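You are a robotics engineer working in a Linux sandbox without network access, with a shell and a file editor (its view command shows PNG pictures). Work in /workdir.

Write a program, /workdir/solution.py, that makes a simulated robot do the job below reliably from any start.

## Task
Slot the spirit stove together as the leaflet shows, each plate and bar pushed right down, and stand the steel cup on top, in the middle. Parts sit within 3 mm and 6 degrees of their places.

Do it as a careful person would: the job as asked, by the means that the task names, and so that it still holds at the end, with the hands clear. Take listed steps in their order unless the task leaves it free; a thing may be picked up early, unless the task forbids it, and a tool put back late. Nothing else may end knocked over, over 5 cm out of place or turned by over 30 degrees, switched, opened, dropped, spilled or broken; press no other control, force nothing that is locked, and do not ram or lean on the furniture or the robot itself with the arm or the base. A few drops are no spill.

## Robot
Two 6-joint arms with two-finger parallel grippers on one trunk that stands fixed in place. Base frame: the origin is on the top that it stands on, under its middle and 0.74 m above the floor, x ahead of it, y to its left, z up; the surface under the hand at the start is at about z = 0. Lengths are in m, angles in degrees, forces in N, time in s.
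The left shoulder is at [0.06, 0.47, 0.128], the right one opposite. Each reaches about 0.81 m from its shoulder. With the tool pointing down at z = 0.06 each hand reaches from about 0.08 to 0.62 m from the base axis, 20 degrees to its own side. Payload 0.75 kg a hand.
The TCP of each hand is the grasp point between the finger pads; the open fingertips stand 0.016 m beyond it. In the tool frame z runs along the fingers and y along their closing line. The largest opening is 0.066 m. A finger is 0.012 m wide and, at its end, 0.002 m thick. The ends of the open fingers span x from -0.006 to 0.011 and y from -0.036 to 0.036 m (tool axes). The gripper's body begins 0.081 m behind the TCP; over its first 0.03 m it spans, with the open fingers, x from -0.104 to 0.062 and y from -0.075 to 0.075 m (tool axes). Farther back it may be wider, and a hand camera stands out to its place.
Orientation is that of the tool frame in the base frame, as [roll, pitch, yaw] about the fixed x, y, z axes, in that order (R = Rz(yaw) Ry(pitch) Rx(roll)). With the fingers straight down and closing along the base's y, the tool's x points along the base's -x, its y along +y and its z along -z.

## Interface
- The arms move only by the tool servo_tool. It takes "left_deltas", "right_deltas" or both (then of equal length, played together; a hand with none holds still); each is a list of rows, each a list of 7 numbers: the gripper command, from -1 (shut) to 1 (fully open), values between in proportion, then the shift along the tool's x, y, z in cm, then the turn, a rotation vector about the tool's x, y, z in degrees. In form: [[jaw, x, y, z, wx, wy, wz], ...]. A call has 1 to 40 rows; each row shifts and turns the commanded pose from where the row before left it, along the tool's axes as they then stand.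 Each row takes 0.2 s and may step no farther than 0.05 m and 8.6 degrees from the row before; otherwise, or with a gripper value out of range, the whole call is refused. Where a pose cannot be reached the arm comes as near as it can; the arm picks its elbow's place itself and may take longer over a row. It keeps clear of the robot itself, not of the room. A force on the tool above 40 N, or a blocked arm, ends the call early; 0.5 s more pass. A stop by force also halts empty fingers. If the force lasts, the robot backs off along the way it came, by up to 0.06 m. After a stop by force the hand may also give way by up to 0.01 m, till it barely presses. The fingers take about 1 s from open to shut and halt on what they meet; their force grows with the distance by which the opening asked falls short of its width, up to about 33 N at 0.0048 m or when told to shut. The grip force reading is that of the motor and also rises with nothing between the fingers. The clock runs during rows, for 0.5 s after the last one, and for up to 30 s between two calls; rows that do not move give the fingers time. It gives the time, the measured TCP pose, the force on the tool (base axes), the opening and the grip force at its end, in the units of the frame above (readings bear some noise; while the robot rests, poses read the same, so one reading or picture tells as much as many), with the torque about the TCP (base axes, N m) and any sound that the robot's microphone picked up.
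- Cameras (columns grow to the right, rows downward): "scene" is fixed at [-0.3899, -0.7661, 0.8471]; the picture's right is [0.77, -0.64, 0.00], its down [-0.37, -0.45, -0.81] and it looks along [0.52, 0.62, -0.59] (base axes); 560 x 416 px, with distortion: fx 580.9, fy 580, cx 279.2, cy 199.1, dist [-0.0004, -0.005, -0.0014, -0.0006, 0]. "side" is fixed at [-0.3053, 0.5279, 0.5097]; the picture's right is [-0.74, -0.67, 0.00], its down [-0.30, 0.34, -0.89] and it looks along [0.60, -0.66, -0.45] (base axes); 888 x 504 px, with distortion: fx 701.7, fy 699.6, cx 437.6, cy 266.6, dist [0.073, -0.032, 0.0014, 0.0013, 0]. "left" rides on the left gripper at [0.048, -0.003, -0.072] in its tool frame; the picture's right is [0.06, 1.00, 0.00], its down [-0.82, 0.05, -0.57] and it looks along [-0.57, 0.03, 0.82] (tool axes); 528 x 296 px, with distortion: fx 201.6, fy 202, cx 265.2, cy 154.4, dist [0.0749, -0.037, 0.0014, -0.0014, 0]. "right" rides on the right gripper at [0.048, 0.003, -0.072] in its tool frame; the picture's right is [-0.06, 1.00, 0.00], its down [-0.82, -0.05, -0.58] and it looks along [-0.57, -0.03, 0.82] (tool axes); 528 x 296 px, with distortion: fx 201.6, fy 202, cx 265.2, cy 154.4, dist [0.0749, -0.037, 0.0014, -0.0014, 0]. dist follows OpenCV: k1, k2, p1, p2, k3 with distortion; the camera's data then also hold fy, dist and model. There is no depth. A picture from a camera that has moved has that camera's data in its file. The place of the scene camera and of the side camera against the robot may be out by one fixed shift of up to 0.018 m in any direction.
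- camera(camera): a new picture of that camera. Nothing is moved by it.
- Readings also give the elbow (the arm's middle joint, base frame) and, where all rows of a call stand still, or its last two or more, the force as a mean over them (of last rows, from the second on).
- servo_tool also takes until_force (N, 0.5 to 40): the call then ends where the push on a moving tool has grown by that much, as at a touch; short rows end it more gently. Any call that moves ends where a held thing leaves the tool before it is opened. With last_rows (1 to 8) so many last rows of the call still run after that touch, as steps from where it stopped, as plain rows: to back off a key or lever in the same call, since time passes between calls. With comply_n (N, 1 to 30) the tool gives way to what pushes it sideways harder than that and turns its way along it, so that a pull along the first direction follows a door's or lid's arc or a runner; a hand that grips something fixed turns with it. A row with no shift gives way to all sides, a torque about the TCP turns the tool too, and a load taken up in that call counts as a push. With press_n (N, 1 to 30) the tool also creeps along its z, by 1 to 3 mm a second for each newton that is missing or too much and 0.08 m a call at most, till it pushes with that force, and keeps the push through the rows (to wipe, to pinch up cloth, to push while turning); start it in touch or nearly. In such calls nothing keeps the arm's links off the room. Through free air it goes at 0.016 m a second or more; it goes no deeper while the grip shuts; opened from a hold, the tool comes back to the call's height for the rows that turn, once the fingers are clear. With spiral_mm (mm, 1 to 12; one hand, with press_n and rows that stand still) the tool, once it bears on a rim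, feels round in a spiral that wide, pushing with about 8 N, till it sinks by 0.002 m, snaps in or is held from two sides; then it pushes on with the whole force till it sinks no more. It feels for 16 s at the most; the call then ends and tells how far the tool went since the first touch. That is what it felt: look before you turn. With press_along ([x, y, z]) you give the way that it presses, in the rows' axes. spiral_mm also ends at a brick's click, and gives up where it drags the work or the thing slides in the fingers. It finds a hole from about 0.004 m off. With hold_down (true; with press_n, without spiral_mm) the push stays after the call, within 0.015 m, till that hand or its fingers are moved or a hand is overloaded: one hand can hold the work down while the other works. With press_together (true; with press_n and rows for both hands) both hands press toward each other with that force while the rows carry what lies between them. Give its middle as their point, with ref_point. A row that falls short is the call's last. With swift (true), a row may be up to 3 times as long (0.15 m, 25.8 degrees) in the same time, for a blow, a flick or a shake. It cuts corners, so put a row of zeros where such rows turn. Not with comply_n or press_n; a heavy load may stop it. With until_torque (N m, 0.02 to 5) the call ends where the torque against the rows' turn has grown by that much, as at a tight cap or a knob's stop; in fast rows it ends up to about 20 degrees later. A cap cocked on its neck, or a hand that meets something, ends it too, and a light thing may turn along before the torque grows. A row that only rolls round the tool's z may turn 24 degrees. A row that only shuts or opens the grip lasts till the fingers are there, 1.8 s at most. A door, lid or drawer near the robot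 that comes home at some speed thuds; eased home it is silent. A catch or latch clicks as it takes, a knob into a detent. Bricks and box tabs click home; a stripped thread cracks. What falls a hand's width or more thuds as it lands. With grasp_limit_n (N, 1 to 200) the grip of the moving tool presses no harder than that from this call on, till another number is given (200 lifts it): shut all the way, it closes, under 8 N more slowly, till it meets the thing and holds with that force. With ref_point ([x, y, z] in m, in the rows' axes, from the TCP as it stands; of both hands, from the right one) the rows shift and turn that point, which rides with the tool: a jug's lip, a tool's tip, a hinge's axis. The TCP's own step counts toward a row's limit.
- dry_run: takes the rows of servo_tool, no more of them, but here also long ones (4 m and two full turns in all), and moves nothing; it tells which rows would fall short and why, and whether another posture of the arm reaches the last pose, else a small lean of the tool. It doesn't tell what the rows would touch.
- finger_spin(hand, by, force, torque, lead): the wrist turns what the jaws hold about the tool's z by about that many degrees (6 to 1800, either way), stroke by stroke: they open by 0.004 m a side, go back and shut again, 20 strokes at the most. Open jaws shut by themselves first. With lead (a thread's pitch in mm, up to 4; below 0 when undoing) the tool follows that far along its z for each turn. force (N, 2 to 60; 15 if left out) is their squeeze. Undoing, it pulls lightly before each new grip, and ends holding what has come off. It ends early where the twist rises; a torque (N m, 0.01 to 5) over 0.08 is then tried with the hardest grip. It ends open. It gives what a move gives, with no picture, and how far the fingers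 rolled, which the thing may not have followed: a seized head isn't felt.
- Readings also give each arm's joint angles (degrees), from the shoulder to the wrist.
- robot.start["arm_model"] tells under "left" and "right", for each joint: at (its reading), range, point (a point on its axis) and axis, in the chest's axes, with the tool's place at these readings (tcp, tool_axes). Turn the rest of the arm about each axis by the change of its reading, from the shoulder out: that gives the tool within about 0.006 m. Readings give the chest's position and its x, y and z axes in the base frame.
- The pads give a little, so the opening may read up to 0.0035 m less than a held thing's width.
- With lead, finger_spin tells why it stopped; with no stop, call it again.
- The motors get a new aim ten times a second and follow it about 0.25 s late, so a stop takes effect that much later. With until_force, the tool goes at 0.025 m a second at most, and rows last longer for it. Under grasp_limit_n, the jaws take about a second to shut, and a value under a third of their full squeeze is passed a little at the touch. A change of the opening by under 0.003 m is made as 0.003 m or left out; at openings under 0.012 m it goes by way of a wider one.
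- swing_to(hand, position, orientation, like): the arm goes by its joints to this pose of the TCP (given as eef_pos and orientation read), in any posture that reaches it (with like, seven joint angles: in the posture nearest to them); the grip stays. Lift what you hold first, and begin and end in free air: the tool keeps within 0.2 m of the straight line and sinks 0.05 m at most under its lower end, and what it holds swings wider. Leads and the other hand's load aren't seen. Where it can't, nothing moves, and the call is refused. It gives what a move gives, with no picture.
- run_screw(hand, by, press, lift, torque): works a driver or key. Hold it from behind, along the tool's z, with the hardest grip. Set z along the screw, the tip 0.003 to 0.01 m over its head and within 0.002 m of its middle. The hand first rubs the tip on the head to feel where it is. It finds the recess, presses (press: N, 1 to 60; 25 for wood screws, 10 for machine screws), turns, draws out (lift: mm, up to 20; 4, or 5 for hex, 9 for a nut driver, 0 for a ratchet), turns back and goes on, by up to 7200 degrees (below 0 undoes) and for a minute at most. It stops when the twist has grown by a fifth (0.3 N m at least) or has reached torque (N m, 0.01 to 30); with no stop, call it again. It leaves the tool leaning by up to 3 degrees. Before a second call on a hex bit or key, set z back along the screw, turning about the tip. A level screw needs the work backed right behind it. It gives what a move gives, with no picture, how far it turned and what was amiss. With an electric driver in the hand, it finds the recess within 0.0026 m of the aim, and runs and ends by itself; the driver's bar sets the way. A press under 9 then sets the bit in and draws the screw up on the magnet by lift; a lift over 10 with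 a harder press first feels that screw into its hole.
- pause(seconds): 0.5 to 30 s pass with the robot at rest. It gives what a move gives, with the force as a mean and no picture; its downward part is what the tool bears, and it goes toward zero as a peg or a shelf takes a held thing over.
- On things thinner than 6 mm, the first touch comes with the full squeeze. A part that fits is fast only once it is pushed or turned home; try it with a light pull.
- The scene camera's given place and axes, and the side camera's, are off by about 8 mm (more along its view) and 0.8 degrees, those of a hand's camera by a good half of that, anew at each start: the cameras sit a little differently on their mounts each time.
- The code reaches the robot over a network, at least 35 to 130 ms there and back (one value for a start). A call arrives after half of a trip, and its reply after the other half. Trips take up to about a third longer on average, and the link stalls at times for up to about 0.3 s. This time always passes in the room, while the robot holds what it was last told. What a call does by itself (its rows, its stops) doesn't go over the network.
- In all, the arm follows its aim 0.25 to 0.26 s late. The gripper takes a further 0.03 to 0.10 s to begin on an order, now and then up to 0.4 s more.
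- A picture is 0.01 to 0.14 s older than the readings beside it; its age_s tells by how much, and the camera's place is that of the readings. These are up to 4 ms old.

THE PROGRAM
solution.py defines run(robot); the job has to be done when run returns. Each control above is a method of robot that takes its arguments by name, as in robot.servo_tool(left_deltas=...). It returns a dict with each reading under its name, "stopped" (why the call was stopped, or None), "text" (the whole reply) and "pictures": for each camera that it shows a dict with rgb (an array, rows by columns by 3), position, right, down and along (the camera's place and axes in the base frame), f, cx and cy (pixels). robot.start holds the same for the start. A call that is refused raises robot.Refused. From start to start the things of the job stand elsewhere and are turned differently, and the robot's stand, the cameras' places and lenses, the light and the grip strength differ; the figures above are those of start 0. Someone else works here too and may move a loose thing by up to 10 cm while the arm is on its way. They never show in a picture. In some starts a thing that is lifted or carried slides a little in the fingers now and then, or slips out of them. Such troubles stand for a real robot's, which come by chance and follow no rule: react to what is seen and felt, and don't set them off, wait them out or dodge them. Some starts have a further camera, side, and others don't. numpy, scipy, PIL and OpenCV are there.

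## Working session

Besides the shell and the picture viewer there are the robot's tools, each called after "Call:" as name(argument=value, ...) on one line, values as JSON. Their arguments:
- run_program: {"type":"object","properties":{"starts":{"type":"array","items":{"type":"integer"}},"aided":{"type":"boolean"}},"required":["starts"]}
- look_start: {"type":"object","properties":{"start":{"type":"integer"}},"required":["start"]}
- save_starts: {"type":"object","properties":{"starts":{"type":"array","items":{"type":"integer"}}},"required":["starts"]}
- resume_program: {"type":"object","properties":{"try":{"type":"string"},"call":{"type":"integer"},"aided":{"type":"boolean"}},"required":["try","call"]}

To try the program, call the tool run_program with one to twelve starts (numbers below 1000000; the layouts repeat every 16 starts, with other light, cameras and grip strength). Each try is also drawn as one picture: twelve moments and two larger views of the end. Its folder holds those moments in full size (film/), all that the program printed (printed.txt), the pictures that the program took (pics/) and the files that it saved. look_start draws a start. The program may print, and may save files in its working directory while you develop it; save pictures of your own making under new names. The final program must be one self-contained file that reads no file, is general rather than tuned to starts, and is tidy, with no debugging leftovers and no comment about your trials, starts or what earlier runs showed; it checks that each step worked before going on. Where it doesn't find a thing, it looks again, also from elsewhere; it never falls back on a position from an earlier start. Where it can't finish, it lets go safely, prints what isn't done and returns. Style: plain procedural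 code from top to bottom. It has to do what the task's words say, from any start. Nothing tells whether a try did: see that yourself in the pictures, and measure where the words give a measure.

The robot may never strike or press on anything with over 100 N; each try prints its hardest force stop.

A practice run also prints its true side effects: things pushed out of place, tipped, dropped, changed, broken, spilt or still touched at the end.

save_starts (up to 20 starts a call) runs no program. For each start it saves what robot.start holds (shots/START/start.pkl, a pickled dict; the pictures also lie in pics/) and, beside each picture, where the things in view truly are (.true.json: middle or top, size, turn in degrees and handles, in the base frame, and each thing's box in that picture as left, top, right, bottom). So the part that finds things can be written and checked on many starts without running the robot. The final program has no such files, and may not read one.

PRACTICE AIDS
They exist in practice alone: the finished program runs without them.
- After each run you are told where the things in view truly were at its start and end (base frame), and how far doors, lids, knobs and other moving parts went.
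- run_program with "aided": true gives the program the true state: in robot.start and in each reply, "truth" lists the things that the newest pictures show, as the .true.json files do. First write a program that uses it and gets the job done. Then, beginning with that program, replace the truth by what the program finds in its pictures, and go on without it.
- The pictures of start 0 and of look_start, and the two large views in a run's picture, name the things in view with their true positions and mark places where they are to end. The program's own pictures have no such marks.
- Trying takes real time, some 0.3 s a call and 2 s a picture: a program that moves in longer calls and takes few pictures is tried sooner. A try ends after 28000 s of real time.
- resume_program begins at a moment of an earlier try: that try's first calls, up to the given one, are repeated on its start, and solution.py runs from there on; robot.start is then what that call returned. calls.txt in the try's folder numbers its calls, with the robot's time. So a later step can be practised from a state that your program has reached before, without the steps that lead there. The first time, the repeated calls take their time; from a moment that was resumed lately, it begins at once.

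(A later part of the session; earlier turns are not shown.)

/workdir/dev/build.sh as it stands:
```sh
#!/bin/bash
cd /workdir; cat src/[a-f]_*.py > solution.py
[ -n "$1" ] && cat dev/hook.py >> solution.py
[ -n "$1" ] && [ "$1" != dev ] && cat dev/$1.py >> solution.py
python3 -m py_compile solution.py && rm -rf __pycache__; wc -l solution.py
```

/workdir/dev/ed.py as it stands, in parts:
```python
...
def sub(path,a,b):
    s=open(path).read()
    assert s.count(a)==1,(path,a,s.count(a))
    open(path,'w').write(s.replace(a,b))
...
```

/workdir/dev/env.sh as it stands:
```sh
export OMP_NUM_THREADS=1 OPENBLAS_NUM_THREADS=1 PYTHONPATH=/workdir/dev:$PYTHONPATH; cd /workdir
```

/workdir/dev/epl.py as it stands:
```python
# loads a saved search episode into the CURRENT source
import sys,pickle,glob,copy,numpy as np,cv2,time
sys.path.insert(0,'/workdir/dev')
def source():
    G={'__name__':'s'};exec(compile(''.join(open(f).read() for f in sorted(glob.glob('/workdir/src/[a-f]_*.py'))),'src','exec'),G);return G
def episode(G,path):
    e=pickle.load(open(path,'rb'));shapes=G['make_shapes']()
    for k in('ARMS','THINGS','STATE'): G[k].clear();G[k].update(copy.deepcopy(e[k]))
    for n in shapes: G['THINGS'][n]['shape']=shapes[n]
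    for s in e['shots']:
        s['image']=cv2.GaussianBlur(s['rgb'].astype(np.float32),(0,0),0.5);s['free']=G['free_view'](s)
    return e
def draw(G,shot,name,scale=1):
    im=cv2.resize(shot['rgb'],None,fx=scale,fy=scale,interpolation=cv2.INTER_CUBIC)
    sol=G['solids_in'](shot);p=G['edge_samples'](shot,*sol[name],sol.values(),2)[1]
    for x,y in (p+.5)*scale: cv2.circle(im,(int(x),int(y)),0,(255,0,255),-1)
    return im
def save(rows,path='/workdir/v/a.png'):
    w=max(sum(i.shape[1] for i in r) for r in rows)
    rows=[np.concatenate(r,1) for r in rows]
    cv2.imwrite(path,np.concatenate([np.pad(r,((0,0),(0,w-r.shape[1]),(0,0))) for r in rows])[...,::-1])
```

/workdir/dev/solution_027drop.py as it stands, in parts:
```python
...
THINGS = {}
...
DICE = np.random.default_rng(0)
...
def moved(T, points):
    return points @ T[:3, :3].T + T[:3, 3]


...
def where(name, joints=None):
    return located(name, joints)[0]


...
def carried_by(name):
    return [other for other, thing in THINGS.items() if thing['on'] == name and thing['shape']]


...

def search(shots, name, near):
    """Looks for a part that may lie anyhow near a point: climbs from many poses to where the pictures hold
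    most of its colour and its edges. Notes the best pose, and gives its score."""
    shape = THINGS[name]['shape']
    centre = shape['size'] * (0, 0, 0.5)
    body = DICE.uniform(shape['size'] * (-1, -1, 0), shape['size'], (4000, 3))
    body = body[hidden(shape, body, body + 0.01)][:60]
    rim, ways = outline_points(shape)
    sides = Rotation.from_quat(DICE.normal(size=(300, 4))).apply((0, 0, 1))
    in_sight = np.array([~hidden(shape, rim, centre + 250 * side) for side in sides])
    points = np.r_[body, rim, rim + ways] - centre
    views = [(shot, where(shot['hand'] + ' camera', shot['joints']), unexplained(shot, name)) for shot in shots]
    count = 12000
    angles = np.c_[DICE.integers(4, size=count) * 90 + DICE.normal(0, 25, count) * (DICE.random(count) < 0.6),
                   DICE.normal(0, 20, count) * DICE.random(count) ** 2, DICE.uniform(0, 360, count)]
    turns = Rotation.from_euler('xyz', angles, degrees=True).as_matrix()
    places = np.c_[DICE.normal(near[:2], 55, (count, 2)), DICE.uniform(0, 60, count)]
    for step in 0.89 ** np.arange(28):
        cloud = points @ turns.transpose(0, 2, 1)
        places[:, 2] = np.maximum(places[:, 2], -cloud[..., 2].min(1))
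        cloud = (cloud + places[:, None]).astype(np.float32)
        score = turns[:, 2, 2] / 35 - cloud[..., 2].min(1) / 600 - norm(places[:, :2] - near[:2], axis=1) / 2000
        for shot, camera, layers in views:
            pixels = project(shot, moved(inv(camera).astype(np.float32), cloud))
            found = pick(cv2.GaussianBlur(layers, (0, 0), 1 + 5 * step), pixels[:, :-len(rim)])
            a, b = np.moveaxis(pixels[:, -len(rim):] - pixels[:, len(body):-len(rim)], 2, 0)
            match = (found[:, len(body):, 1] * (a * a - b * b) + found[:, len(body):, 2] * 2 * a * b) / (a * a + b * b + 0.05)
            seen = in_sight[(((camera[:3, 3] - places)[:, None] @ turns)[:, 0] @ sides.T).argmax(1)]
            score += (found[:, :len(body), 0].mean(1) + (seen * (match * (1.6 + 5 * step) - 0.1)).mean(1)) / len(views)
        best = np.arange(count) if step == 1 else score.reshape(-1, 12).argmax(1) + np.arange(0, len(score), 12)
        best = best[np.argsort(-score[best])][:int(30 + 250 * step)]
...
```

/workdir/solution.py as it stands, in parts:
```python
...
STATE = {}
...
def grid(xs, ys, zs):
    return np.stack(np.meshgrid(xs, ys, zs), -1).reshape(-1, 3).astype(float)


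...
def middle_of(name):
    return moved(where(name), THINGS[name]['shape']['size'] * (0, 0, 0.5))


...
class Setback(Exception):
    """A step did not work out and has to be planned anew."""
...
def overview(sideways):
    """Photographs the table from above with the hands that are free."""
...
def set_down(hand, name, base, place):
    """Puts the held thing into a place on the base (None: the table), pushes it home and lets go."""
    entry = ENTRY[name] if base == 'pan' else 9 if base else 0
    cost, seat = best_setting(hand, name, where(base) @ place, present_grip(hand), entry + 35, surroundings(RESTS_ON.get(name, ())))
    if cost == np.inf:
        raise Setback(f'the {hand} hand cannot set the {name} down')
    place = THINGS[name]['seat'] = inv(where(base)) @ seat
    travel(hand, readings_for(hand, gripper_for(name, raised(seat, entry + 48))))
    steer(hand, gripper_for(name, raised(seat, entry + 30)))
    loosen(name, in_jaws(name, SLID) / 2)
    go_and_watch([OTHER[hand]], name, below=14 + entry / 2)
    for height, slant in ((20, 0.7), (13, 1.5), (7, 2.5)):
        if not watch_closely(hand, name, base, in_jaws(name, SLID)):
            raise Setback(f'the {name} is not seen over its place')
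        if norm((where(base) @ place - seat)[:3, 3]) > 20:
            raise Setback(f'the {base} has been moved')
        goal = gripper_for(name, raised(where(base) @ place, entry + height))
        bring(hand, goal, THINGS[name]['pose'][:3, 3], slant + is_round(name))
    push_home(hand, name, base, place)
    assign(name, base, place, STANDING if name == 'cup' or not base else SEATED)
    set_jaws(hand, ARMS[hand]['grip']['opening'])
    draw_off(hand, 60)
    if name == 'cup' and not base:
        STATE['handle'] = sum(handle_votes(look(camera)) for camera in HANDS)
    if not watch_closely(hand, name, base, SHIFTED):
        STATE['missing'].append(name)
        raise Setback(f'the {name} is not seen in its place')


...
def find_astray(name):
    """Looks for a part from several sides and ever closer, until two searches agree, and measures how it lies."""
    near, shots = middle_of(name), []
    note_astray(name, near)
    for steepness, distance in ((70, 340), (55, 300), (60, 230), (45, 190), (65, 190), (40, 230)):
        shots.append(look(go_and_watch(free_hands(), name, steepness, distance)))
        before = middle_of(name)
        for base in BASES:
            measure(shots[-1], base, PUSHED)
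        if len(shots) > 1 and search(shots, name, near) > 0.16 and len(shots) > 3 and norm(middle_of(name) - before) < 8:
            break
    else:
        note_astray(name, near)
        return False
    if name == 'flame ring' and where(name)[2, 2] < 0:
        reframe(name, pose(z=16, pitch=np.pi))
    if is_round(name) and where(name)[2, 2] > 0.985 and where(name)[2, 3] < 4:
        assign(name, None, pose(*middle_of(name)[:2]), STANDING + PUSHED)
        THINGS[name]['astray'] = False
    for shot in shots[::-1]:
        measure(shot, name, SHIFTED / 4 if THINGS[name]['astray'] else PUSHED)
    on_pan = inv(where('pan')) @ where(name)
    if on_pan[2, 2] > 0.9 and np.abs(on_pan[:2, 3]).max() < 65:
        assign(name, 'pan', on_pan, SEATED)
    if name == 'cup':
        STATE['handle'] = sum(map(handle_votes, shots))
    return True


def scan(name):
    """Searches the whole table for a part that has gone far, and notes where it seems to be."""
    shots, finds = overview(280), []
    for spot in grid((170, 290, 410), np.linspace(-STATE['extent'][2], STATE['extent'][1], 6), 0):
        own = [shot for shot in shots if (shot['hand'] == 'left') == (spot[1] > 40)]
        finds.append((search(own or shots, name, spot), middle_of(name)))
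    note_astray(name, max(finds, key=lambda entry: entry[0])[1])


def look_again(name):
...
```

```bash
cd /workdir; cat src/d_*.py src/e_*.py
```

```text
# ---------------------------------------------------------------- keeping clear

def hand_balls(opening):
    """Balls (x, y, z, radius) that fill a gripper, in the tool frame; the fingers' come first."""
    balls = [(x, s * (opening / 2 + y), z, r) for s in (-1, 1)
             for x, y, z, r in ((4, 1, 11, 5), (3, 4, 0, 9), (2, 9, -18, 15), (0, 15, -42, 22), (0, 15, -66, 25))]
    balls += [(x, y, -102, 25) for x in (-82, -40, 0, 40) for y in (-53, -18, 18, 53)]
    balls += [(x, y, -135, 32) for x in (-76, -25, 25) for y in (-30, 30)]
    return np.array(balls + [(48, 0, -78, 16), (0, 0, -170, 42), (0, 0, -205, 42)], float)


def arm_balls(hand, q, opening, load=None):
    """Balls that fill the gripper, its load (name and pose in the gripper) and the arm's links."""
    frames = arm_frames(hand, q + ARMS[hand]['error'][:6])
    balls = hand_balls(opening)
    if load:
        x, y, z = THINGS[load[0]]['shape']['size']
        points = moved(load[1], grid(np.linspace(-x, x, 7), (-y, y), (0, z / 2, z)))
        balls = np.r_[balls, np.c_[points, np.zeros(len(points))]]
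    balls[:, :3] = moved(frames[5], balls[:, :3])
    shoulder, elbow, wrist = frames[1:4, :3, 3]
    links = np.r_[np.linspace(wrist, elbow, 7), [0.7 * elbow + 0.3 * shoulder]]
    return np.r_[balls, np.c_[links, np.full(len(links), 42)]]


def load_of(hand):
    return next(((name, THINGS[name]['pose']) for name in carried_by(hand + ' gripper')), None)


def surroundings(ignore=()):
    """Boxes to keep clear of: the things, the table, the robot's post and bases, and the room behind and beside the job."""
    boxes = [(pose(z=-100), (2000, 2000, 100)), (pose(x=-12), (52, 52, 110)), (pose(x=15, pitch=-17 * DEG), (25, 25, 600))]
    boxes += [(pose(*arm['shoulder'][:2]), (55, 55, 175)) for arm in ARMS.values()]
    for name, thing in THINGS.items():
        if thing['shape'] and known(name) and not holder_of(name) and name not in ignore:
            T, shape = where(name), thing['shape']
            pieces = [*shape['boxes'], *(np.array([(-r, -r, foot), (r, r, top)]) for _, r, foot, top in shape['tubes'])]
            boxes += [(T @ pose(*(low + high) / 2), (high - low) / 2) for low, high in pieces]
            if name == 'cup' and not thing['on'] and not thing['astray']:
                boxes.append((pose(*T[:2, 3], 40, handle_direction()) @ pose(x=46), (14, 4, 25)))
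    far, left, right = STATE['extent']
    boxes.append((pose(far + 25, pitch=20 * DEG) @ pose(x=100), (100, 2000, 290)))
    boxes += [(pose(400, y), (200, 150, 170)) for y in (left + 280, -right - 280)]
    return np.array([inv(T) for T, _ in boxes]), np.array([half for _, half in boxes], float)


def gap_to_boxes(balls, boxes):
    back, half = boxes
    local = balls[:, :3] @ back[:, :3, :3].transpose(0, 2, 1) + back[:, None, :3, 3]
    return (norm(np.maximum(np.abs(local) - half[:, None], 0), axis=2) - balls[:, 3]).min()


def gap_between(balls, others):
    return (norm(balls[:, None, :3] - others[:, :3], axis=2) - balls[:, 3:] - others[:, 3]).min()


def present_balls(hand):
    return arm_balls(hand, STATE['joints'][hand], ARMS[hand]['width'], load_of(hand))


def in_range(q):
    return bool(np.all(q > LEAST) and np.all(q < MOST))


# ---------------------------------------------------------------- moving

PLAY = np.array([0.06, 0.75, 0.36, 0.15, 0.2, 0.13]) * DEG
SLIGHT = np.array([0.25, 0.25, 4]) * DEG
PARKED = {hand: np.array([s * -10, -32, 108, 0, 95, 0]) * DEG for hand, s in (('left', 1), ('right', -1))}


class Setback(Exception):
    """A step did not work out and has to be planned anew."""


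def holds(hand):
    return ARMS[hand]['width'] > max(ARMS[hand]['grip']['span'] - 4, 0.6)


def play_rows(hand, rows):
    """Sends rows to one hand. It is a setback if the move ends early or a held thing is gone."""
    robot, arm = STATE['robot'], ARMS[hand]
    for i in range(0, len(rows), 40):
        part = [[arm['opening'] / 33 - 1] + [float(v) for v in row] for row in rows[i:i + 40]]
        try:
            reply = note(robot.servo_tool(**{hand + '_deltas': part}))
        except robot.Refused as refusal:
            raise Setback(f'a move of the {hand} arm was refused ({refusal})')
        trouble = reply['stopped'] or (len(rows) > 1 and 'out of reach' in reply['text'] and 'fell short')
        if trouble:
            arm.update(way=np.zeros(6), lag=np.zeros(3))
        for holder in HANDS:
            if load_of(holder) and ARMS[holder]['opening'] == 0 and not holds(holder):
                raise Setback(f'the {load_of(holder)[0]} has slipped from the {holder} hand')
        if trouble:
            raise Setback(f'the {hand} arm {trouble}')


def follow(hand, path):
    """Leads the arm from where it is through these joint readings. A joint that turns round
    first gets the extra that its friction swallows."""
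    arm, q = ARMS[hand], STATE['joints'][hand]
    T = arm_frames(hand, q + PLAY * arm['way'])[-1]
    turned_at, rows = q, []
    for q in path:
        decided = np.abs(q - turned_at) > 0.6 * PLAY
        arm['way'] = np.where(decided, np.sign(q - turned_at), arm['way'])
        turned_at = np.where(decided, q, turned_at)
        step = twist_of(inv(T) @ arm_frames(hand, q + PLAY * arm['way'])[-1])
        count = int(max(norm(step[:3]) / (8.3 * DEG), norm(step[3:]) / 45)) + 1
        for k in range(count):
            shift = displaced(step * k / count)[:3, :3].T @ step[3:]
            rows.append(np.r_[shift / 10, step[:3] / DEG] / count)
        T = T @ displaced(step)
    arm['lag'] = np.zeros(3)
    play_rows(hand, rows)


def steer(hand, goal, pace=12):
    """Moves the gripper straight to a true pose, by so many mm a row."""
    start = where(hand + ' gripper')
    step = twist_of(inv(start) @ goal)
    count = int(norm(step[3:]) / pace) + 1
    path = [readings_for(hand, start @ displaced(step * (k + 1) / count)) for k in range(count)]
    if not all(np.all(q > LEAST - 6 * DEG) and np.all(q < MOST + 4 * DEG) for q in path):
        raise Setback(f'the {hand} arm does not reach')
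    follow(hand, path)


def nudge(hand, point, shift, turn=(0, 0, 0), pace=6):
    """Shifts a point of the gripper, with no more than a slight turn, which the joints follow far more finely.
    What is left over sideways still comes with the next moves, and is noted as lag."""
    arm, q, start = ARMS[hand], STATE['joints'][hand], where(hand + ' gripper')
    turn = np.clip(turn, -SLIGHT, SLIGHT)
    goal = displaced(np.r_[turn, moved(start, point) + shift]) @ pose(*-moved(start, point)) @ start
    aim = readings_for(hand, goal)
    step = np.array([turn / DEG, (arm_frames(hand, aim) - arm_frames(hand, q))[-1, :3, 3] / 10])
    step = step @ arm_frames(hand, q + PLAY * arm['way'])[-1, :3, :3]
    count = int(norm(step[1]) * 10 / pace) + 1
    arm['way'] = np.clip(arm['way'] + (aim - q) / PLAY, -1, 1)
    play_rows(hand, [step[::-1].ravel() / count] * count)
    arm['lag'] = (arm['lag'] + moved(goal - where(hand + ' gripper'), point)) * (0.4, 0.4, 0)


def bring(hand, goal, point, slant):
    """Takes a point of the gripper to where it is in the goal pose, finely unless it is tilted by more than slant degrees."""
    start = where(hand + ' gripper')
    turn = twist_of(goal @ inv(start))[:3]
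    if norm(turn[:2]) > slant * DEG or abs(turn[2]) > 4 * DEG:
        steer(hand, goal, 8)
    else:
        nudge(hand, point, moved(goal - start, point) - ARMS[hand]['lag'], turn * (0.5, 0.5, 1))


def draw_off(hand, length, way=UP):
    """Draws the gripper straight along a direction, gently at first."""
    start = where(hand + ' gripper')
    for step in [step for step in (5, 15, 45) if step < length - 15] + [length]:
        steer(hand, pose(*way * step) @ start, 9)


def set_jaws(hand, opening):
    ARMS[hand]['opening'] = opening
    play_rows(hand, [np.zeros(6)])


def lifted_posture(hand, q, angle):
    """The posture with the upper arm swung back by an angle and the tool turned as before."""
    T = arm_frames(hand, q)[-1]
    wrist = arm_frames(hand, q - np.eye(6)[1] * angle)[3, :3, 3]
    T[:3, 3] = wrist + T[:3, 2] * ARMS[hand]['lengths'][2]
    return np.clip(arm_joints(hand, T), LEAST, MOST)


def detours(hand, start, goal):
    """Lists of stops between two postures: the plain ways first, then ways picked at random."""
    for first, last, *via in ((0, 0), (0, 8), (8, 8), (0, 16), (16, 16), (26, 26), (16, 16, PARKED[hand])):
        yield [start, lifted_posture(hand, start, first * DEG), *via, lifted_posture(hand, goal, last * DEG), goal]
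    for _ in range(25):
        first, last = (raised(arm_frames(hand, q)[-1], DICE.uniform(0, 90)) for q in (start, goal))
        via = pose(*DICE.normal((0, 0, 70), 80)) @ arm_frames(hand, (start + goal) / 2)[-1]
        stops = np.array([arm_joints(hand, T) for T in (first, via, last)])
        if in_range(stops):
            yield [start, *stops, goal]


def smooth_path(hand, stops):
    """Postures a row apart through the stops, slow at both ends."""
    fine = np.concatenate([np.linspace(a, b, 30) for a, b in zip(stops, stops[1:])])
    tools = np.array([arm_frames(hand, q)[-1] for q in fine])
    shifts = norm(np.diff(tools[:, :3, 3], axis=0), axis=1)
    turns = norm(np.diff(tools[:, :3, :3], axis=0), axis=(1, 2)) / np.sqrt(2)
    rows = np.r_[0, np.cumsum(np.maximum(shifts / 36, turns / (7.8 * DEG)) + 1e-6)]
    count = int(rows[-1]) + 3
    ease = np.cumsum(np.minimum(np.minimum(np.arange(count) + 1, count - np.arange(count)), 3))
    return np.array([np.interp(ease / ease[-1] * rows[-1], rows, joint) for joint in fine.T]).T


def route(hand, goal, margin=22):
    """A way through the air to these joint readings that keeps a margin, or None if there is none."""
    start = STATE['joints'][hand]
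    boxes, other = surroundings(), present_balls(OTHER[hand])
    opening, load = max(ARMS[hand]['opening'], ARMS[hand]['width']), load_of(hand)

    def gap(q):
        balls = arm_balls(hand, q, opening, load)
        return min(gap_to_boxes(balls, boxes), gap_between(balls, other) - 10)

    if gap_between(arm_balls(hand, goal, opening, load), other) < 3:
        return None
    ends = [(gap(q), arm_frames(hand, q)[-1, :3, 3]) for q in (start, goal)]

    def is_clear(q):
        at = arm_frames(hand, q)[-1, :3, 3]
        return gap(q) >= min(margin, *(there + margin / 110 * norm(at - point) - 3 for there, point in ends))

    paths = (smooth_path(hand, stops) for stops in detours(hand, start, goal))
    return next((path for path in paths if all(map(is_clear, path))), None)


def travel(hand, goal):
    """Goes through the air to these joint readings; the other arm makes room if it is free and in the way."""
    other, path = OTHER[hand], route(hand, goal)
    if not load_of(other) and (path is None or gap_between(arm_balls(hand, goal, 66, load_of(hand)), present_balls(other)) < 60):
        away = route(other, PARKED[other])
        if away is not None:
            follow(other, away)
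        path = route(hand, goal)
    if path is None:
        path = route(hand, goal, 10)
    if path is None:
        raise Setback(f'no free way for the {hand} arm')
    follow(hand, path)


def park(hand):
    if np.abs(STATE['joints'][hand] - PARKED[hand]).max() > 5 * DEG:
        travel(hand, PARKED[hand])


def look(hand):
    """Lets the arms come to rest and takes a picture with this hand's camera."""
    robot = STATE['robot']
    note(robot.pause(seconds=0.5))
    shot = make_shot(hand, robot.camera(camera=hand)['pictures'][hand])
    age_belief(shot['joints'])
    return shot


def camera_pose(hand, target, azimuth, steepness, distance):
    """The gripper pose that puts the target in the free part of its camera's picture."""
    ray = pose(yaw=azimuth, pitch=steepness)[:3, 0]
    T = pose(*(target - distance * ray), azimuth, steepness + 110 * DEG)
    return T @ pose(*-THINGS[hand + ' camera']['pose'][:3, 3])


def strain(q):
    """The cost of a posture: a straight arm and joints near their ends position badly."""
    _, _, elbow, forearm, wrist, roll = np.abs(q) / DEG
    return (max(50 - elbow, 0) / 12 + max(36 - elbow, 0) / 3 + max(30 - wrist, 0) / 12 + max(wrist - 108, 0) / 10
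            + max(forearm - 50, 0) / 50 + max(roll - 145, 0) / 15 + roll / 400)


def length_in_view(hand, q, name):
    """How many pixels of a thing's edges the hand's camera would see from a posture."""
    shot = dict(ARMS[hand]['lens'], joints={**STATE['joints'], hand: q}, widths={h: ARMS[h]['width'] for h in HANDS})
    solids = solids_in(shot)
    return edge_samples(shot, *solids[name], solids.values(), 8)[3].sum()


def go_and_watch(hands, name, steepness=35, distance=190, below=0):
    """Brings one of these hands to where its camera sees a thing well, and so far below it too:
    aslant to a plate, and from another side than the last times. Gives the hand."""
    thing, boxes, views, free = THINGS[name], surroundings(), [], []
    T, target = where(name), middle_of(name) - (0, 0, below)
    for hand in hands:
        for azimuth, steep, far in grid(np.arange(0, 360, 12) * DEG, (25, 35, 45, 55, 70), (190, 230, 280, 340)):
            q = readings_for(hand, camera_pose(hand, target, azimuth, steep * DEG, far))
            if in_range(q):
                slant = 0 if name in LOOSE or T[2, 2] < 0.8 else np.arcsin(abs(np.sin(azimuth - yaw_of(T)))) / DEG - 42
                views.append((abs(far - distance) / 90 + abs(steep - steepness) / 25 + (slant / 28) ** 2 + strain(q)
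                              + norm(q - STATE['joints'][hand]) / 4
                              + sum(3 * (np.cos(azimuth - side) > 0.88) for side in thing['sides'][-2:]), hand, azimuth, far, q))
    for cost, hand, azimuth, far, q in sorted(views, key=lambda view: view[0]):
        balls = arm_balls(hand, q, 66)
        if len(free) < 60 and gap_to_boxes(balls, boxes) > 25 and gap_between(balls, present_balls(OTHER[hand])) > 45:
            free.append((cost - 2 * np.log(length_in_view(hand, q, name) * far + 1), hand, azimuth, q))
    for _, hand, azimuth, q in sorted(free, key=lambda view: view[0])[:20]:
        ARMS[hand]['opening'] = 66
        path = route(hand, q)
        if path is not None:
            thing['sides'].append(azimuth)
            follow(hand, path)
            return hand
    raise Setback(f'no place to look at the {name} from')


# ---------------------------------------------------------------- planning grips

PINCH = np.array([4, 0, 15.5])
ENTRY = {'burner': 7, 'flame ring': 8, 'first side plate': 16, 'second side plate': 16, 'vent plate': 76,
         'door plate': 76, 'long bar': 14, 'short bar': 26, 'cup': 0}
RESTS_ON = {'flame ring': ('burner',)}
NARROWS = {'first side plate': [(58.5, 50, 13), (58.5, 62, 13)], 'second side plate': [(58.5, 50, 13), (58.5, 62, 13)],
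           'vent plate': [(68.5, 14, 13), (68.5, 26, 13)], 'door plate': [(14, 59, 34), (68.5, 26, 13)],
           'long bar': [(x, 13, 26) for x in (14, 26, 38, 48, 66)], 'short bar': [(x, 13, 26) for x in (14, 26, 38, 57)]}


def is_round(name):
    return THINGS[name]['shape']['turns'] > 2


def alike(name, T):
    """All poses in which the thing looks as it does in T."""
    turns = THINGS[name]['shape']['turns']
    return [T @ pose(yaw=2 * np.pi * k / turns) for k in range(turns)]


def make_grip(cost, T, span, opening, skew=0, aside=0):
    """A grip with the fingertips at T on a thing that is span thick there. Its two poses, in the thing's frame, are
    the gripper's when it holds, and before: then it may be skew to a plate, or stand aside along it."""
    pivot = pose(*PINCH - (0, 0, 9))
    shut = T @ pose(*-PINCH)
    return dict(cost=cost, span=span, opening=opening, skew=skew, shut=shut, open=pose(x=aside) @ shut @ pivot @ rolled(skew) @ inv(pivot))


def top_grips(name, tilts=None):
    """The ways to hold a thing from its top."""
    half, _, height = THINGS[name]['shape']['size']
    span, opening = {'burner': (56, 66), 'flame ring': (51, 66), 'cup': (4, 26)}.get(name, (3, 26))
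    if name == 'cup':
        spots = [(0, y, 50) for y in (-31.2, 31.2)]
    elif is_round(name):
        spots = [(0, 0, 16 if name == 'burner' else 5)]
    elif height > 30:
        spots = [(s * x, 0, 57) for x in (0, 20, 35, 52) if x < half - 20 for s in (-1, 1)[:1 + (x > 0)]]
    else:
        spots = [(s * x, 0, 13.5) for x in (19, 30, 40) for s in (-1, 1)]
    tilts = tilts or ((0, 15, 28, 40) if is_round(name) else (0, -12, 12, -22, 22, -32, 32))
    return [make_grip(abs(x) / 50 + (tilt / 25) ** 2, pose(x + max(tilt - 35, 0) / 4, y, z + abs(tilt) / 15, pitch=(180 - tilt) * DEG),
                      span, opening) for x, y, z in spots for tilt in tilts]


def odd_grips(name):
    """More ways, for a thing that has fallen: steeper ones, a plate's faces from any edge, or across a narrow part of it."""
    if is_round(name):
        return top_grips(name, (50, 60))
    shape, grips = THINGS[name]['shape'], []
    half, _, height = shape['size']
    depth = min(height / 2, 17)
    spots = [(x, z, facing) for x in (-44, -20, 20, 44) for z, facing in ((height - depth, 180), (depth, 0))]
    spots += [(s * (half - 11), z, -s * 90) for s in (-1, 1) for z in np.arange(13, height, 25)]
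    for x, z, facing in spots:
        if hidden(shape, np.array([(x, 0, z)]), np.array([x, 1, z])):
            grips += [make_grip(3 + abs(tilt) / 45 + (skew / 16) ** 2, pose(x, 0, z, pitch=(facing + tilt) * DEG), 3, 20 + abs(skew) / 3, skew)
                      for tilt, skew, _ in grid(range(-50, 51, 25), range(-36, 37, 18), 0)]
    for x, z, span in NARROWS[name]:
        tab = span < 20
        for s, spin, tilt in grid((-1, 1), (0, 180), (-20, -10, 0, 10, 20)):
            T = pose(s * x, -1.5, z) @ rolled(90) @ pose(yaw=(spin + 90 * tab) * DEG, pitch=tilt * DEG)
            grips += [make_grip(32 / play + x / 50 + (tilt / 10) ** 2, T, span, span + play, aside=s * tab) for play in ((4,) if tab else (6, 14))]
    return grips


def way_in(name, T):
    """The direction in which the gripper comes to the pose T at a thing."""
    return T[:3, 2] if THINGS[name]['astray'] else -UP


def effort(hand, grip, T, back, boxes):
    """The cost of having the gripper at T, and shifted back from there; infinite if it cannot be.
    After repeated setbacks chance is mixed in, so that other ways get tried."""
    low, near, high = (arm_joints(hand, pose(*back * part) @ T) - ARMS[hand]['error'][:6] for part in (0, 0.3, 1))
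    if not (in_range(low) and in_range(high)) or np.abs(high - low).max() > 60 * DEG:
        return np.inf
    gap = min(gap_to_boxes(arm_balls(hand, q, grip[width]), boxes) for q, width in ((low, 'opening'), (low, 'span'), (near, 'opening')))
    chance = max(STATE['setbacks'] - 1, 0) * DICE.random()
    return max(strain(low), strain(high)) + 1.5 * max(3 - gap, 0) + chance if gap > -3.5 else np.inf


def best_setting(hand, name, seat, grip, rise, boxes):
    """(cost, pose) for the one of a seat's like poses that suits the grip best."""
    return min(((effort(hand, grip, T @ grip['shut'], rise * UP, boxes), T) for T in alike(name, seat)), key=lambda entry: entry[0])


def best_taking(hand, name, grip, boxes):
    """(cost, pose) for the one of a thing's like poses that suits the grip best; a cup's handle has to be out of the way."""
    poses, rise = alike(name, where(name)), rise_for(name, THINGS[name]['on'])
    if name == 'cup' and not THINGS[name]['astray']:
        poses = [T for T in poses if (T[:3, :3] @ moved(grip['open'], PINCH)) @ pose(yaw=handle_direction())[:3, 0] < 18]
    return min(((effort(hand, grip, T @ grip['open'], -rise * way_in(name, T @ grip['open']), boxes), T) for T in poses), key=lambda entry: entry[0])


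def present_grip(hand):
    return dict(ARMS[hand]['grip'], cost=0, shut=inv(load_of(hand)[1]))


def passing_cost(giving, taking):
    """The cost of changing from one grip to another in mid-air; infinite if the grippers would not keep apart."""
    a, b = hand_balls(giving['span'] + 7), hand_balls(taking['opening'])
    a[:, :3], b[:, :3] = moved(giving['shut'], a[:, :3]), moved(taking['shut'], b[:, :3])
    between = inv(giving['shut']) @ taking['shut']
    return 1 + between[0, 0] + 4 * max(0.3 - between[2, 2], 0) if gap_between(a, b) > 14 else np.inf


def rise_for(name, base):
    """How far a thing has to be above its place on a base to be well clear of it."""
    return ENTRY[name] + 35 if base == 'pan' else 50


def plan(name, seat):
    """The cheapest way to bring a thing to its seat: its cost, and the hands and grips that hold it in turn.
    Plates change hands in mid-air, round things by way of the table."""
    boxes, holder, usual = surroundings((name,) + RESTS_ON.get(name, ())), holder_of(name), top_grips(name)
    if holder:
        queue = [(0, 0, [(holder, present_grip(holder))])]
    else:
        ways = [(hand, grip) for hand in HANDS for grip in usual + (odd_grips(name) if THINGS[name]['astray'] else [])]
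        queue = sorted((grip['cost'] / 2 + best_taking(hand, name, grip, boxes)[0], i, [(hand, grip)]) for i, (hand, grip) in enumerate(ways))
    if not is_round(name):
        usual += [dict(grip, shut=pose(yaw=np.pi) @ grip['shut'], open=pose(yaw=np.pi) @ grip['open']) for grip in usual]
    best, tried = (np.inf, []), set()
    while queue and queue[0][0] < best[0]:
        cost, _, chain = heapq.heappop(queue)
        hand, grip = chain[-1]
        if (hand, id(grip), len(chain) > 1) in tried:
            continue
        tried.add((hand, id(grip), len(chain) > 1))
        if is_round(name) or grip['span'] == 3:
            total = cost + grip['cost'] / 2 + best_setting(hand, name, seat, grip, rise_for(name, 'pan'), boxes)[0]
            best = min(best, (total, chain), key=lambda way: way[0])
        for following in usual if cost + 4 < best[0] else ():
            extra = following['cost'] / 8 + (0 if is_round(name) else passing_cost(grip, following))
            for taker in HANDS if is_round(name) else [OTHER[hand]]:
                heapq.heappush(queue, (cost + 4 + extra, DICE.random(), chain + [(taker, following)]))
    return best


def meeting_place(giver, name, grip):
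    """Joint readings for the giver at which the other hand can take the plate from it with this grip."""
    taker, held, boxes, options = OTHER[giver], THINGS[name]['pose'], surroundings(), []
    mean = inv(held)[:3, 2] + grip['shut'][:3, 2]
    axis = np.cross(mean, (0, 0, -1))
    level = displaced(np.r_[axis / (norm(axis) + 1e-9) * max(np.arccos(-mean[2] / norm(mean)) - 15 * DEG, 0), 0, 0, 0])
    for extra, lean in ((0, pose()), (1, rolled(30)), (1, rolled(-30)), (1, pose(pitch=30 * DEG)), (1, pose(pitch=-30 * DEG))):
        for x, y, z in grid((200, 250, 300, 350), (-80, 0, 80), (145, 195)):
            for yaw in np.arange(0, 360, 15) * DEG:
                T = pose(x, y, z, yaw) @ lean @ level @ pose(z=-THINGS[name]['shape']['size'][2] / 2)
                ends = [(giver, T @ inv(held), 55), (taker, T @ grip['shut'], 70)]
                if all(in_range(arm_joints(hand, at)) for hand, at, _ in ends):
                    postures = np.array([readings_for(hand, at @ pose(z=-back * part)) for part in (0, 1) for hand, at, back in ends])
                    if in_range(postures) and np.abs(postures[:2] - postures[2:]).max() < 60 * DEG:
                        options.append((extra + sum(map(strain, postures)) + norm(postures[0] - STATE['joints'][giver]) / 5, *postures[:2]))
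    for _, give, take in sorted(options, key=lambda option: option[0]):
        a, b = arm_balls(giver, give, 10, (name, held)), arm_balls(taker, take, 26)
        if min(gap_to_boxes(a, boxes), gap_to_boxes(b, boxes)) > 25 and gap_between(arm_balls(giver, give, 10), b) > 8:
            return give
    raise Setback(f'the hands find no place to pass the {name}')


def free_spot(hand, name):
    """A clear place on the table for the held thing, as near to both arms as can be."""
    boxes, spots = surroundings(), []
    for x, y, _ in grid(range(140, 440, 20), range(-300, 401, 20), 0):
        if gap_to_boxes(np.array([[x, y, 0, THINGS[name]['shape']['size'][0]]]), (boxes[0][1:], boxes[1][1:])) > 30:
            spots.append((max(norm(arm['shoulder'][:2] - (x, y)) for arm in ARMS.values()), pose(x, y)))
    for _, spot in sorted(spots, key=lambda entry: entry[0]):
        if best_setting(hand, name, spot, present_grip(hand), 50, boxes)[0] < 8:
            return spot
    raise Setback(f'no room to put the {name} down')
```

```bash
cd /workdir; cat dev/srch.py; cat dev/srch2.sh; ls dev/eps | wc -l; ls dev/eps | tr '\n' ' '; cat dev/ed.py
```

```text
# scores the search on saved episodes
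from epl import *
G=source();np.set_printoptions(precision=1,suppress=True)
args=[a for a in sys.argv[1:] if '=' not in a]
for a in sys.argv[1:]:
    if '=' in a: G[a.split('=')[0]]=eval(a.split('=')[1])
ok=0;n=0;rows=[]
for f in sorted(sum([glob.glob('/workdir/dev/eps/*%s*.pkl'%a) for a in args or ['']],[])):
    e=episode(G,f);name=e['name'];t=e['truth'];line=''
    if f.endswith(('100_090.pkl','100_109.pkl')): continue
    G['STATE']['extent'][0]=max([445]+[G['where'](x)[0,3] for x in G['LOOSE'] if x!=name])
    c=np.array(t['centre'])*1000
    if name=='cup': c[:2]-=14*np.array([np.cos(np.radians(t['yaw'])),np.sin(np.radians(t['yaw']))])
    for k in G.get('KS',(2,4)):
        t0=time.time();s=G['search'](e['shots'][:k],name,e['near']);T=G['where'](name)
        tilt=np.degrees(np.arccos(T[2,2]));d=np.linalg.norm(G['middle_of'](name)-c);dt=tilt-t['tilt']
        if name=='flame ring': dt=90-abs(90-tilt)-(90-abs(90-t['tilt']))
        dy=0 if G['is_round'](name) else (np.degrees(G['yaw_of'](T))-t['yaw']+90)%180-90
        good=d<13 and abs(dt)<10 and abs(dy)<8;ok+=good;n+=1
        line+=' | %.2f d%3.0f t%4.0f y%3.0f %s'%(s,d,dt,dy,'  ' if good else 'XX')
    print(f[-15:-4],name[:12].ljust(12),'%3d'%t['tilt'],line,'%.0fs'%(time.time()-t0),flush=True)
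    rows.append([draw(G,s,name) for s in e['shots'][:3]]+[((G['unexplained'](e['shots'][1],name)*.5+.5).clip(0,1)*255).astype(np.uint8)])
print(ok,'of',n)
if len(rows)<6: save(rows)
#!/bin/bash
. /workdir/dev/env.sh; python3 dev/srch.py 023_10[0-5] 024_2 "$@" > /tmp/s1.txt 2>&1 & python3 dev/srch.py 023_10[67] 025_ "$@" > /tmp/s2.txt 2>&1; wait; cat /tmp/s1.txt /tmp/s2.txt
70
023_100_071.pkl 023_100_090.pkl 023_100_109.pkl 023_100_145.pkl 023_101_072.pkl 023_101_102.pkl 023_102_069.pkl 023_102_102.pkl 023_102_132.pkl 023_103_075.pkl 023_103_094.pkl 023_103_124.pkl 023_104_068.pkl 023_104_101.pkl 023_104_120.pkl 023_104_156.pkl 023_104_187.pkl 023_105_075.pkl 023_105_105.pkl 023_106_069.pkl 023_106_100.pkl 023_106_132.pkl 023_107_069.pkl 023_107_103.pkl 023_107_133.pkl 024_21_067.pkl 024_21_207.pkl 024_22_185.pkl 024_23_086.pkl 025_108_120.pkl 025_108_257.pkl 025_108_509.pkl 025_108_601.pkl 025_109_069.pkl 025_109_261.pkl 025_109_605.pkl 025_110_120.pkl 025_110_149.pkl 025_110_235.pkl 025_110_321.pkl 025_110_609.pkl 025_110_782.pkl 025_111_067.pkl 025_111_096.pkl 025_111_176.pkl 025_111_260.pkl 025_112_175.pkl 025_112_287.pkl 025_112_426.pkl 025_112_616.pkl 025_112_703.pkl 025_112_722.pkl 025_112_741.pkl 025_113_069.pkl 025_113_208.pkl 025_113_336.pkl 025_113_364.pkl 025_113_392.pkl 025_113_639.pkl 027_114_069.pkl 027_114_468.pkl 027_114_645.pkl 027_114_689.pkl 027_116_069.pkl 027_116_200.pkl 027_116_286.pkl 027_116_467.pkl 027_116_592.pkl 027_116_757.pkl 027_116_800.pkl A='/workdir/src/a_geometry.py';B='/workdir/src/b_belief.py';C='/workdir/src/c_vision.py';D='/workdir/src/d_motion.py';E='/workdir/src/e_plan.py';F='/workdir/src/f_job.py';H='/workdir/dev/hook.py'
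def sub(path,a,b):
    s=open(path).read()
    assert s.count(a)==1,(path,a,s.count(a))
    open(path,'w').write(s.replace(a,b))
def between(path,a,b,new):
    s=open(path).read();i=s.index(a);j=s.index(b,i+1) if b else len(s)
    open(path,'w').write(s[:i]+new+s[j:])
```

```bash
cd /workdir; . dev/env.sh; cp -r src dev/src_027; python3 - <<'E'
import sys; sys.path.insert(0,'dev')
from ed import *
sub(C,"""    places = np.c_[DICE.normal(near[:2], 55, (count, 2)), DICE.uniform(0, 60, count)]
""","""    places = np.c_[DICE.normal(near[:2], 55, (count, 2)), DICE.uniform(0, 60, count)]
    places[:, 2] += stove_height(places) * DICE.random(count)
""")
sub(C,"""        score = turns[:, 2, 2] / 35 - cloud[..., 2].min(1) / 600 - norm(places[:, :2] - near[:2], axis=1) / 2000
""","""        afloat = cloud[..., 2].min(1)
        afloat -= 0.8 * np.minimum(stove_height(places), afloat)
        score = turns[:, 2, 2] / 35 - afloat / 600 - norm(places[:, :2] - near[:2], axis=1) / 2000
""")
sub(C,"""def search(shots, name, near):""","""def stove_height(points):
    \"\"\"How high the stove has been built under each of the points; zero beside it.\"\"\"
    top = max([0] + [THINGS[part]['pose'][2, 3] + THINGS[part]['shape']['size'][2] for part in carried_by('pan')])
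    return top * (np.abs(moved(inv(where('pan')), points)[:, :2]) < THINGS['pan']['shape']['size'][:2]).all(1)


def search(shots, name, near):""")
E
python3 dev/srch.py 027_ 'KS=[2,4]'
```

```text
027_114_069 burner         0  | 0.99 d  2 t   3 y  0    | 1.03 d  2 t   2 y  0    7s
027_114_468 long bar      90  | 1.00 d  3 t   1 y -0    | 1.07 d  2 t   1 y -0    7s
027_114_645 cup           90  | 0.48 d 15 t  26 y  0 XX | 0.41 d  6 t  -1 y  0    8s
027_114_689 cup           90  | 0.53 d 15 t  27 y  0 XX | 0.57 d  5 t   1 y  0    8s
027_116_069 burner         0  | 1.08 d  3 t   3 y  0    | 0.98 d  2 t   2 y  0    8s
027_116_200 first side p   3  | 0.64 d  9 t  11 y -2 XX | 0.53 d  2 t  -2 y -1    7s
027_116_286 second side  107  | 0.73 d  5 t -12 y  0 XX | 0.79 d  3 t  -6 y  1    8s
027_116_467 door plate    69  | 0.87 d  1 t  -3 y  0    | 0.84 d  1 t  -1 y  0    7s
027_116_592 long bar      90  | 0.86 d  0 t   2 y -0    | 0.85 d  2 t   3 y -1    8s
027_116_757 cup           33  | 0.24 d 72 t  -5 y  0 XX | 0.21 d  8 t  -9 y  0    7s
027_116_800 cup           33  | 0.33 d518 t  43 y  0 XX | 0.39 d505 t  50 y  0 XX 7s
15 of 22
```

```bash
cd /workdir; . dev/env.sh; python3 - <<'E'
import sys; sys.path.insert(0,'dev')
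from ed import *
sub(F,"norm(middle_of(name) - before) < 8:","norm(middle_of(name) - before) < 12:")
sub(F,"""    shots, finds = overview(280), []
    for spot in grid((170, 290, 410), np.linspace(-STATE['extent'][2], STATE['extent'][1], 6), 0):
        own = [shot for shot in shots if (shot['hand'] == 'left') == (spot[1] > 40)]
        finds.append((search(own or shots, name, spot), middle_of(name)))
""","""    shots, finds = overview(280), []
    _, left, right = STATE['extent']
    for spot in grid((170, 290, 410), np.linspace(-right, left, 6), 0):
        own = [shot for shot in shots if (shot['hand'] == 'left') == (spot[1] > 40)]
        score, at = search(own or shots, name, spot), middle_of(name)
        finds.append((score - max(at[1] - left, -right - at[1], 0) / 300, at))
""")
sub(F,"""    if cost == np.inf:
        raise Setback(f'no arm reaches the {name} and its place')""","""    if cost == np.inf:
        if thing['astray']:
            STATE['missing'].append(name)
        raise Setback(f'no arm reaches the {name} and its place')""")
E
dev/build.sh; awk 'length>120' solution.py | wc -l; awk 'length>130' solution.py | wc -l; python3 -m pyflakes solution.py 2>&1 | head; python3 - <<'E'
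import re
s=open('/workdir/solution.py').read()
for n in re.findall(r'^def (\w+)',s,re.M)+re.findall(r'^([A-Z_]+) =',s,re.M):
    c=len(re.findall(r'\b'+n+r'\b',s))
    if c<2: print('unused',n)
E
grep -n "scene\|side'" solution.py
```

```text
1810 solution.py
43
13
python3.13: No module named pyflakes
```

```bash
cd /workdir; cat dev/hook.py; cat dev/score.py
```

```text
# ================================================================ development hook
import pickle as _pk, time as _tm, traceback as _tb, sys as _sys
np.set_printoptions(precision=1, suppress=True, linewidth=200)
_REC=[];_OUT=[];_CUR={}
def _say(*a):
    s='%3d %6.1f '%(len(_REC),_CUR.get('t',0))+' '.join(str(x) for x in a);_OUT.append(s)
    if _CUR.get('echo'): print(s)
_SEEN=[]
def _truth(ts):
    ts=ts['things'] if isinstance(ts,dict) else ts
    for t in ts:
        key=(t['name'],tuple(t['centre']),t['yaw'] if t['name'] not in('spirit burner','flame ring') else 0,t['tilt'])
        if key in _SEEN: continue
        _SEEN.append(key)
        if t['name']=='stove pan': _CUR['pan']=pose(t['centre'][0]*1000,t['centre'][1]*1000,0,(t['yaw']+90)*DEG)
        c=np.array(t['centre'])*1000
        if len(_REC)>12: _say('      TRUE',t['name'],c,'P',moved(inv(_CUR.get('pan',np.eye(4))),c)[:2],'yaw',t['yaw'],'tilt',t['tilt'],np.array(t['foot_top_z'])*1000)
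class _Robot:
    def __init__(s,r): s.r=r;s.start=r.start;s.Refused=getattr(r,'Refused',Exception)
    def __getattr__(s,n):
        def f(**k):
            o=getattr(s.r,n)(**k);_REC.append((n,k,o));_CUR['t']=o.get('time',_CUR.get('t',0))
            if 'truth' in o: _truth(o['truth'])
            if o.get('stopped'): _say('STOPPED',o['stopped'])
            return o
        return f
def _wrap(name,show):
    f=globals()[name]
    def g(*a,**k):
        if show is None: _say('>',name,*[x for x in a if isinstance(x,(str,float,int))]);return f(*a,**k)
        o=f(*a,**k);s=show(o,*a,**k)
        if s:_say(s)
        return o
    globals()[name]=g
def _tw(t): return np.r_[t[:3]/DEG,t[3:]]
def _sf(o,shot,name,*a):
    if _sys._getframe(2).f_code.co_name in('best_fit','<listcomp>','search'): return
    if _CUR.get('draw'): _CUR['draw'](shot,name,o)
    if not o['length']: return
    if _CUR.get('quiet'): return
    return '    fit %s/%s share %.2f len %d tw %s chi %.0f'%(shot['hand'],name,o['share'],o['length'],_tw(o['twist']),o['surprise'])
_wrap('fit_thing',_sf)
_wrap('best_fit',_sf)
_wrap('detect',lambda o,s,n:'detect %s %s %s'%(n,o,np.r_[where(n)[:2,3],twist_of(where(n))[2]/DEG] if o else ''))
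def _g(h,g): return '%s %s z%s span %d skew %d'%(h,moved(g['shut'],PINCH),g['shut'][:3,2],g['span'],g['skew'])
_wrap('plan',lambda o,n,s:'plan %s cost %.1f %s'%(n,o[0],' > '.join(_g(*x) for x in o[1])))
def _ss(o,h,goal,*a,**k):
    T=where(h+' gripper');e=twist_of(T@inv(goal))[:3]/DEG
    return '    steer %s z %.1f err %s rot %s Fz %.1f w %.1f'%(h,goal[2,3],T[:3,3]-goal[:3,3],e,ARMS[h]['push'],ARMS[h]['width'])
_wrap('steer',_ss)
def _sn(o,h,point,shift,*a,**k):
    T=where(h+' gripper');T0=_CUR['T0']
    n=load_of(h) and load_of(h)[0];m=''
    if n and 'seat' in THINGS[n]: m=' miss %s'%_tw(twist_of(inv(where('pan')@THINGS[n]['seat'])@where(n)))
    return '    nudge %s %s got %s rot %s z %.1f Fz %.1f w %.1f'%(h,np.array(shift,float),T[:3,3]-T0[:3,3],twist_of(T@inv(T0))[:3]/DEG,T[2,3],ARMS[h]['push'],ARMS[h]['width'])+m
_nudge=nudge
def nudge(h,*a,**k): _CUR['T0']=where(h+' gripper');return _nudge(h,*a,**k)
_wrap('nudge',_sn)
_wrap('travel',lambda o,h,g:'  travel %s q %s at %s err %s'%(h,g/DEG,where(h+' gripper')[:3,3],arm_frames(h,STATE['joints'][h])[-1,:3,3]-arm_frames(h,g)[-1,:3,3]))
_wrap('set_jaws',lambda o,h,w:'  jaws %s %s -> %.1f'%(h,w,ARMS[h]['width']))
_wrap('offset',lambda o,n,g:'  offset %s %s'%(n,np.array(o)))
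_wrap('set_down',lambda o,h,n,*a:'SET %s %s'%(n,_tw(twist_of(inv(THINGS[n]['seat'])@THINGS[n]['pose']))))
for _n in('take','pass_over','set_down','survey','go_and_watch','push_home','recover','look_again','find_astray','scan','note_astray','draw_clear','feel_down'):
    if _n in globals(): _wrap(_n,None)
_wrap('settle',lambda o,*a:'settled %s %s'%([ARMS[h]['error']/DEG for h in HANDS],[np.r_[where(n)[:2,3],twist_of(where(n))[2]/DEG] for n in LOOSE]))
def _desc(n):
    T=where(n);return '%s on %s mid %s tilt %.0f yaw %.0f'%(n,THINGS[n]['on'],middle_of(n),np.degrees(np.arccos(np.clip(T[2,2],-1,1))),yaw_of(T)/DEG)
_wrap('search',lambda o,s,n,near:'search %d share %.2f %s'%(len(s),o,_desc(n)))
_wrap('find_astray',lambda o,n:('FOUND ' if o else 'LOST ')+_desc(n))
_Setback=Setback.__init__
def _si(s,m): _say('SETBACK',m);_Setback(s,m[:110])
Setback.__init__=_si
_run=run
def run(robot):
    t0=_tm.process_time()
    try: _run(_Robot(robot))
    except Exception: _say(_tb.format_exc());print(_tb.format_exc()[-400:])
    finally:
        _say('cal',[(h,ARMS[h]['error']/DEG) for h in HANDS],'cpu',_tm.process_time()-t0)
        if not _CUR.get('echo'):
            open('log.txt','w').write('\n'.join(_OUT)+'\n');_pk.dump((robot.start,_REC),open('rec.pkl','wb'))
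# score.py RUNPREFIX... : end state of aided runs, in the pan's frame
import sys,glob,pickle,numpy as np,re
def score(things):
    by={}
    for t in things: by.setdefault(t['name'],[]).append(t)
    if 'stove pan' not in by: return 'no pan'
    p=by['stove pan'][0];a=np.radians(p['yaw']+90);R=np.array([[np.cos(a),np.sin(a)],[-np.sin(a),np.cos(a)]])
    out=[];ok=True
    for n,x,y,z in(('spirit burner',0,0,25),('flame ring',0,0,44),('side plate',0,60,44),('vent plate',50,0,44),('door plate',50,0,44),('long pot bar',0,0,81),('short pot bar',0,0,81),('steel cup',0,0,129)):
        if n not in by: out.append(n+' ?');ok=False
        for t in by.get(n,[]):
            c=np.array(t['centre'])*1000
            if n=='steel cup': c[:2]-=14*np.array([np.cos(np.radians(t['yaw'])),np.sin(np.radians(t['yaw']))])
            d=np.r_[R@(c[:2]-np.array(p['centre'][:2])*1000),c[2]-z]
            d[:2]=np.abs(d[:2])-(x,y);e=np.linalg.norm(d)
            ok&=e<3 and t.get('tilt',0)<6
            out.append('%s %.1f%s'%(n.split()[0] if n[0] not in 'f' and n!='spirit burner' and n!='steel cup' else n.split()[1],e,'/t%d'%t['tilt'] if t.get('tilt',0)>1 else ''))
    return ('OK   ' if ok else 'FAIL ')+', '.join(out)
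if __name__=='__main__':
  for pre in sys.argv[1:]:
    for d in sorted(glob.glob('/workdir/runs/%s*'%pre)):
        try: start,rec=pickle.load(open(d+'/rec.pkl','rb'))
        except Exception as e: print(d,e);continue
        last={}
        for n,k,o in rec:
            ts=o.get('truth') or []
            ts=ts['things'] if isinstance(ts,dict) else ts
            for name in {t['name'] for t in ts}:
                some=[t for t in ts if t['name']==name]
                if len(some)>=len(last.get(name,[])): last[name]=some
        L=open(d+'/log.txt').read()
        print(d.split('/')[-1],len(rec),'calls',score(sum(last.values(),[])),'setbacks',L.count('SETBACK'))
```

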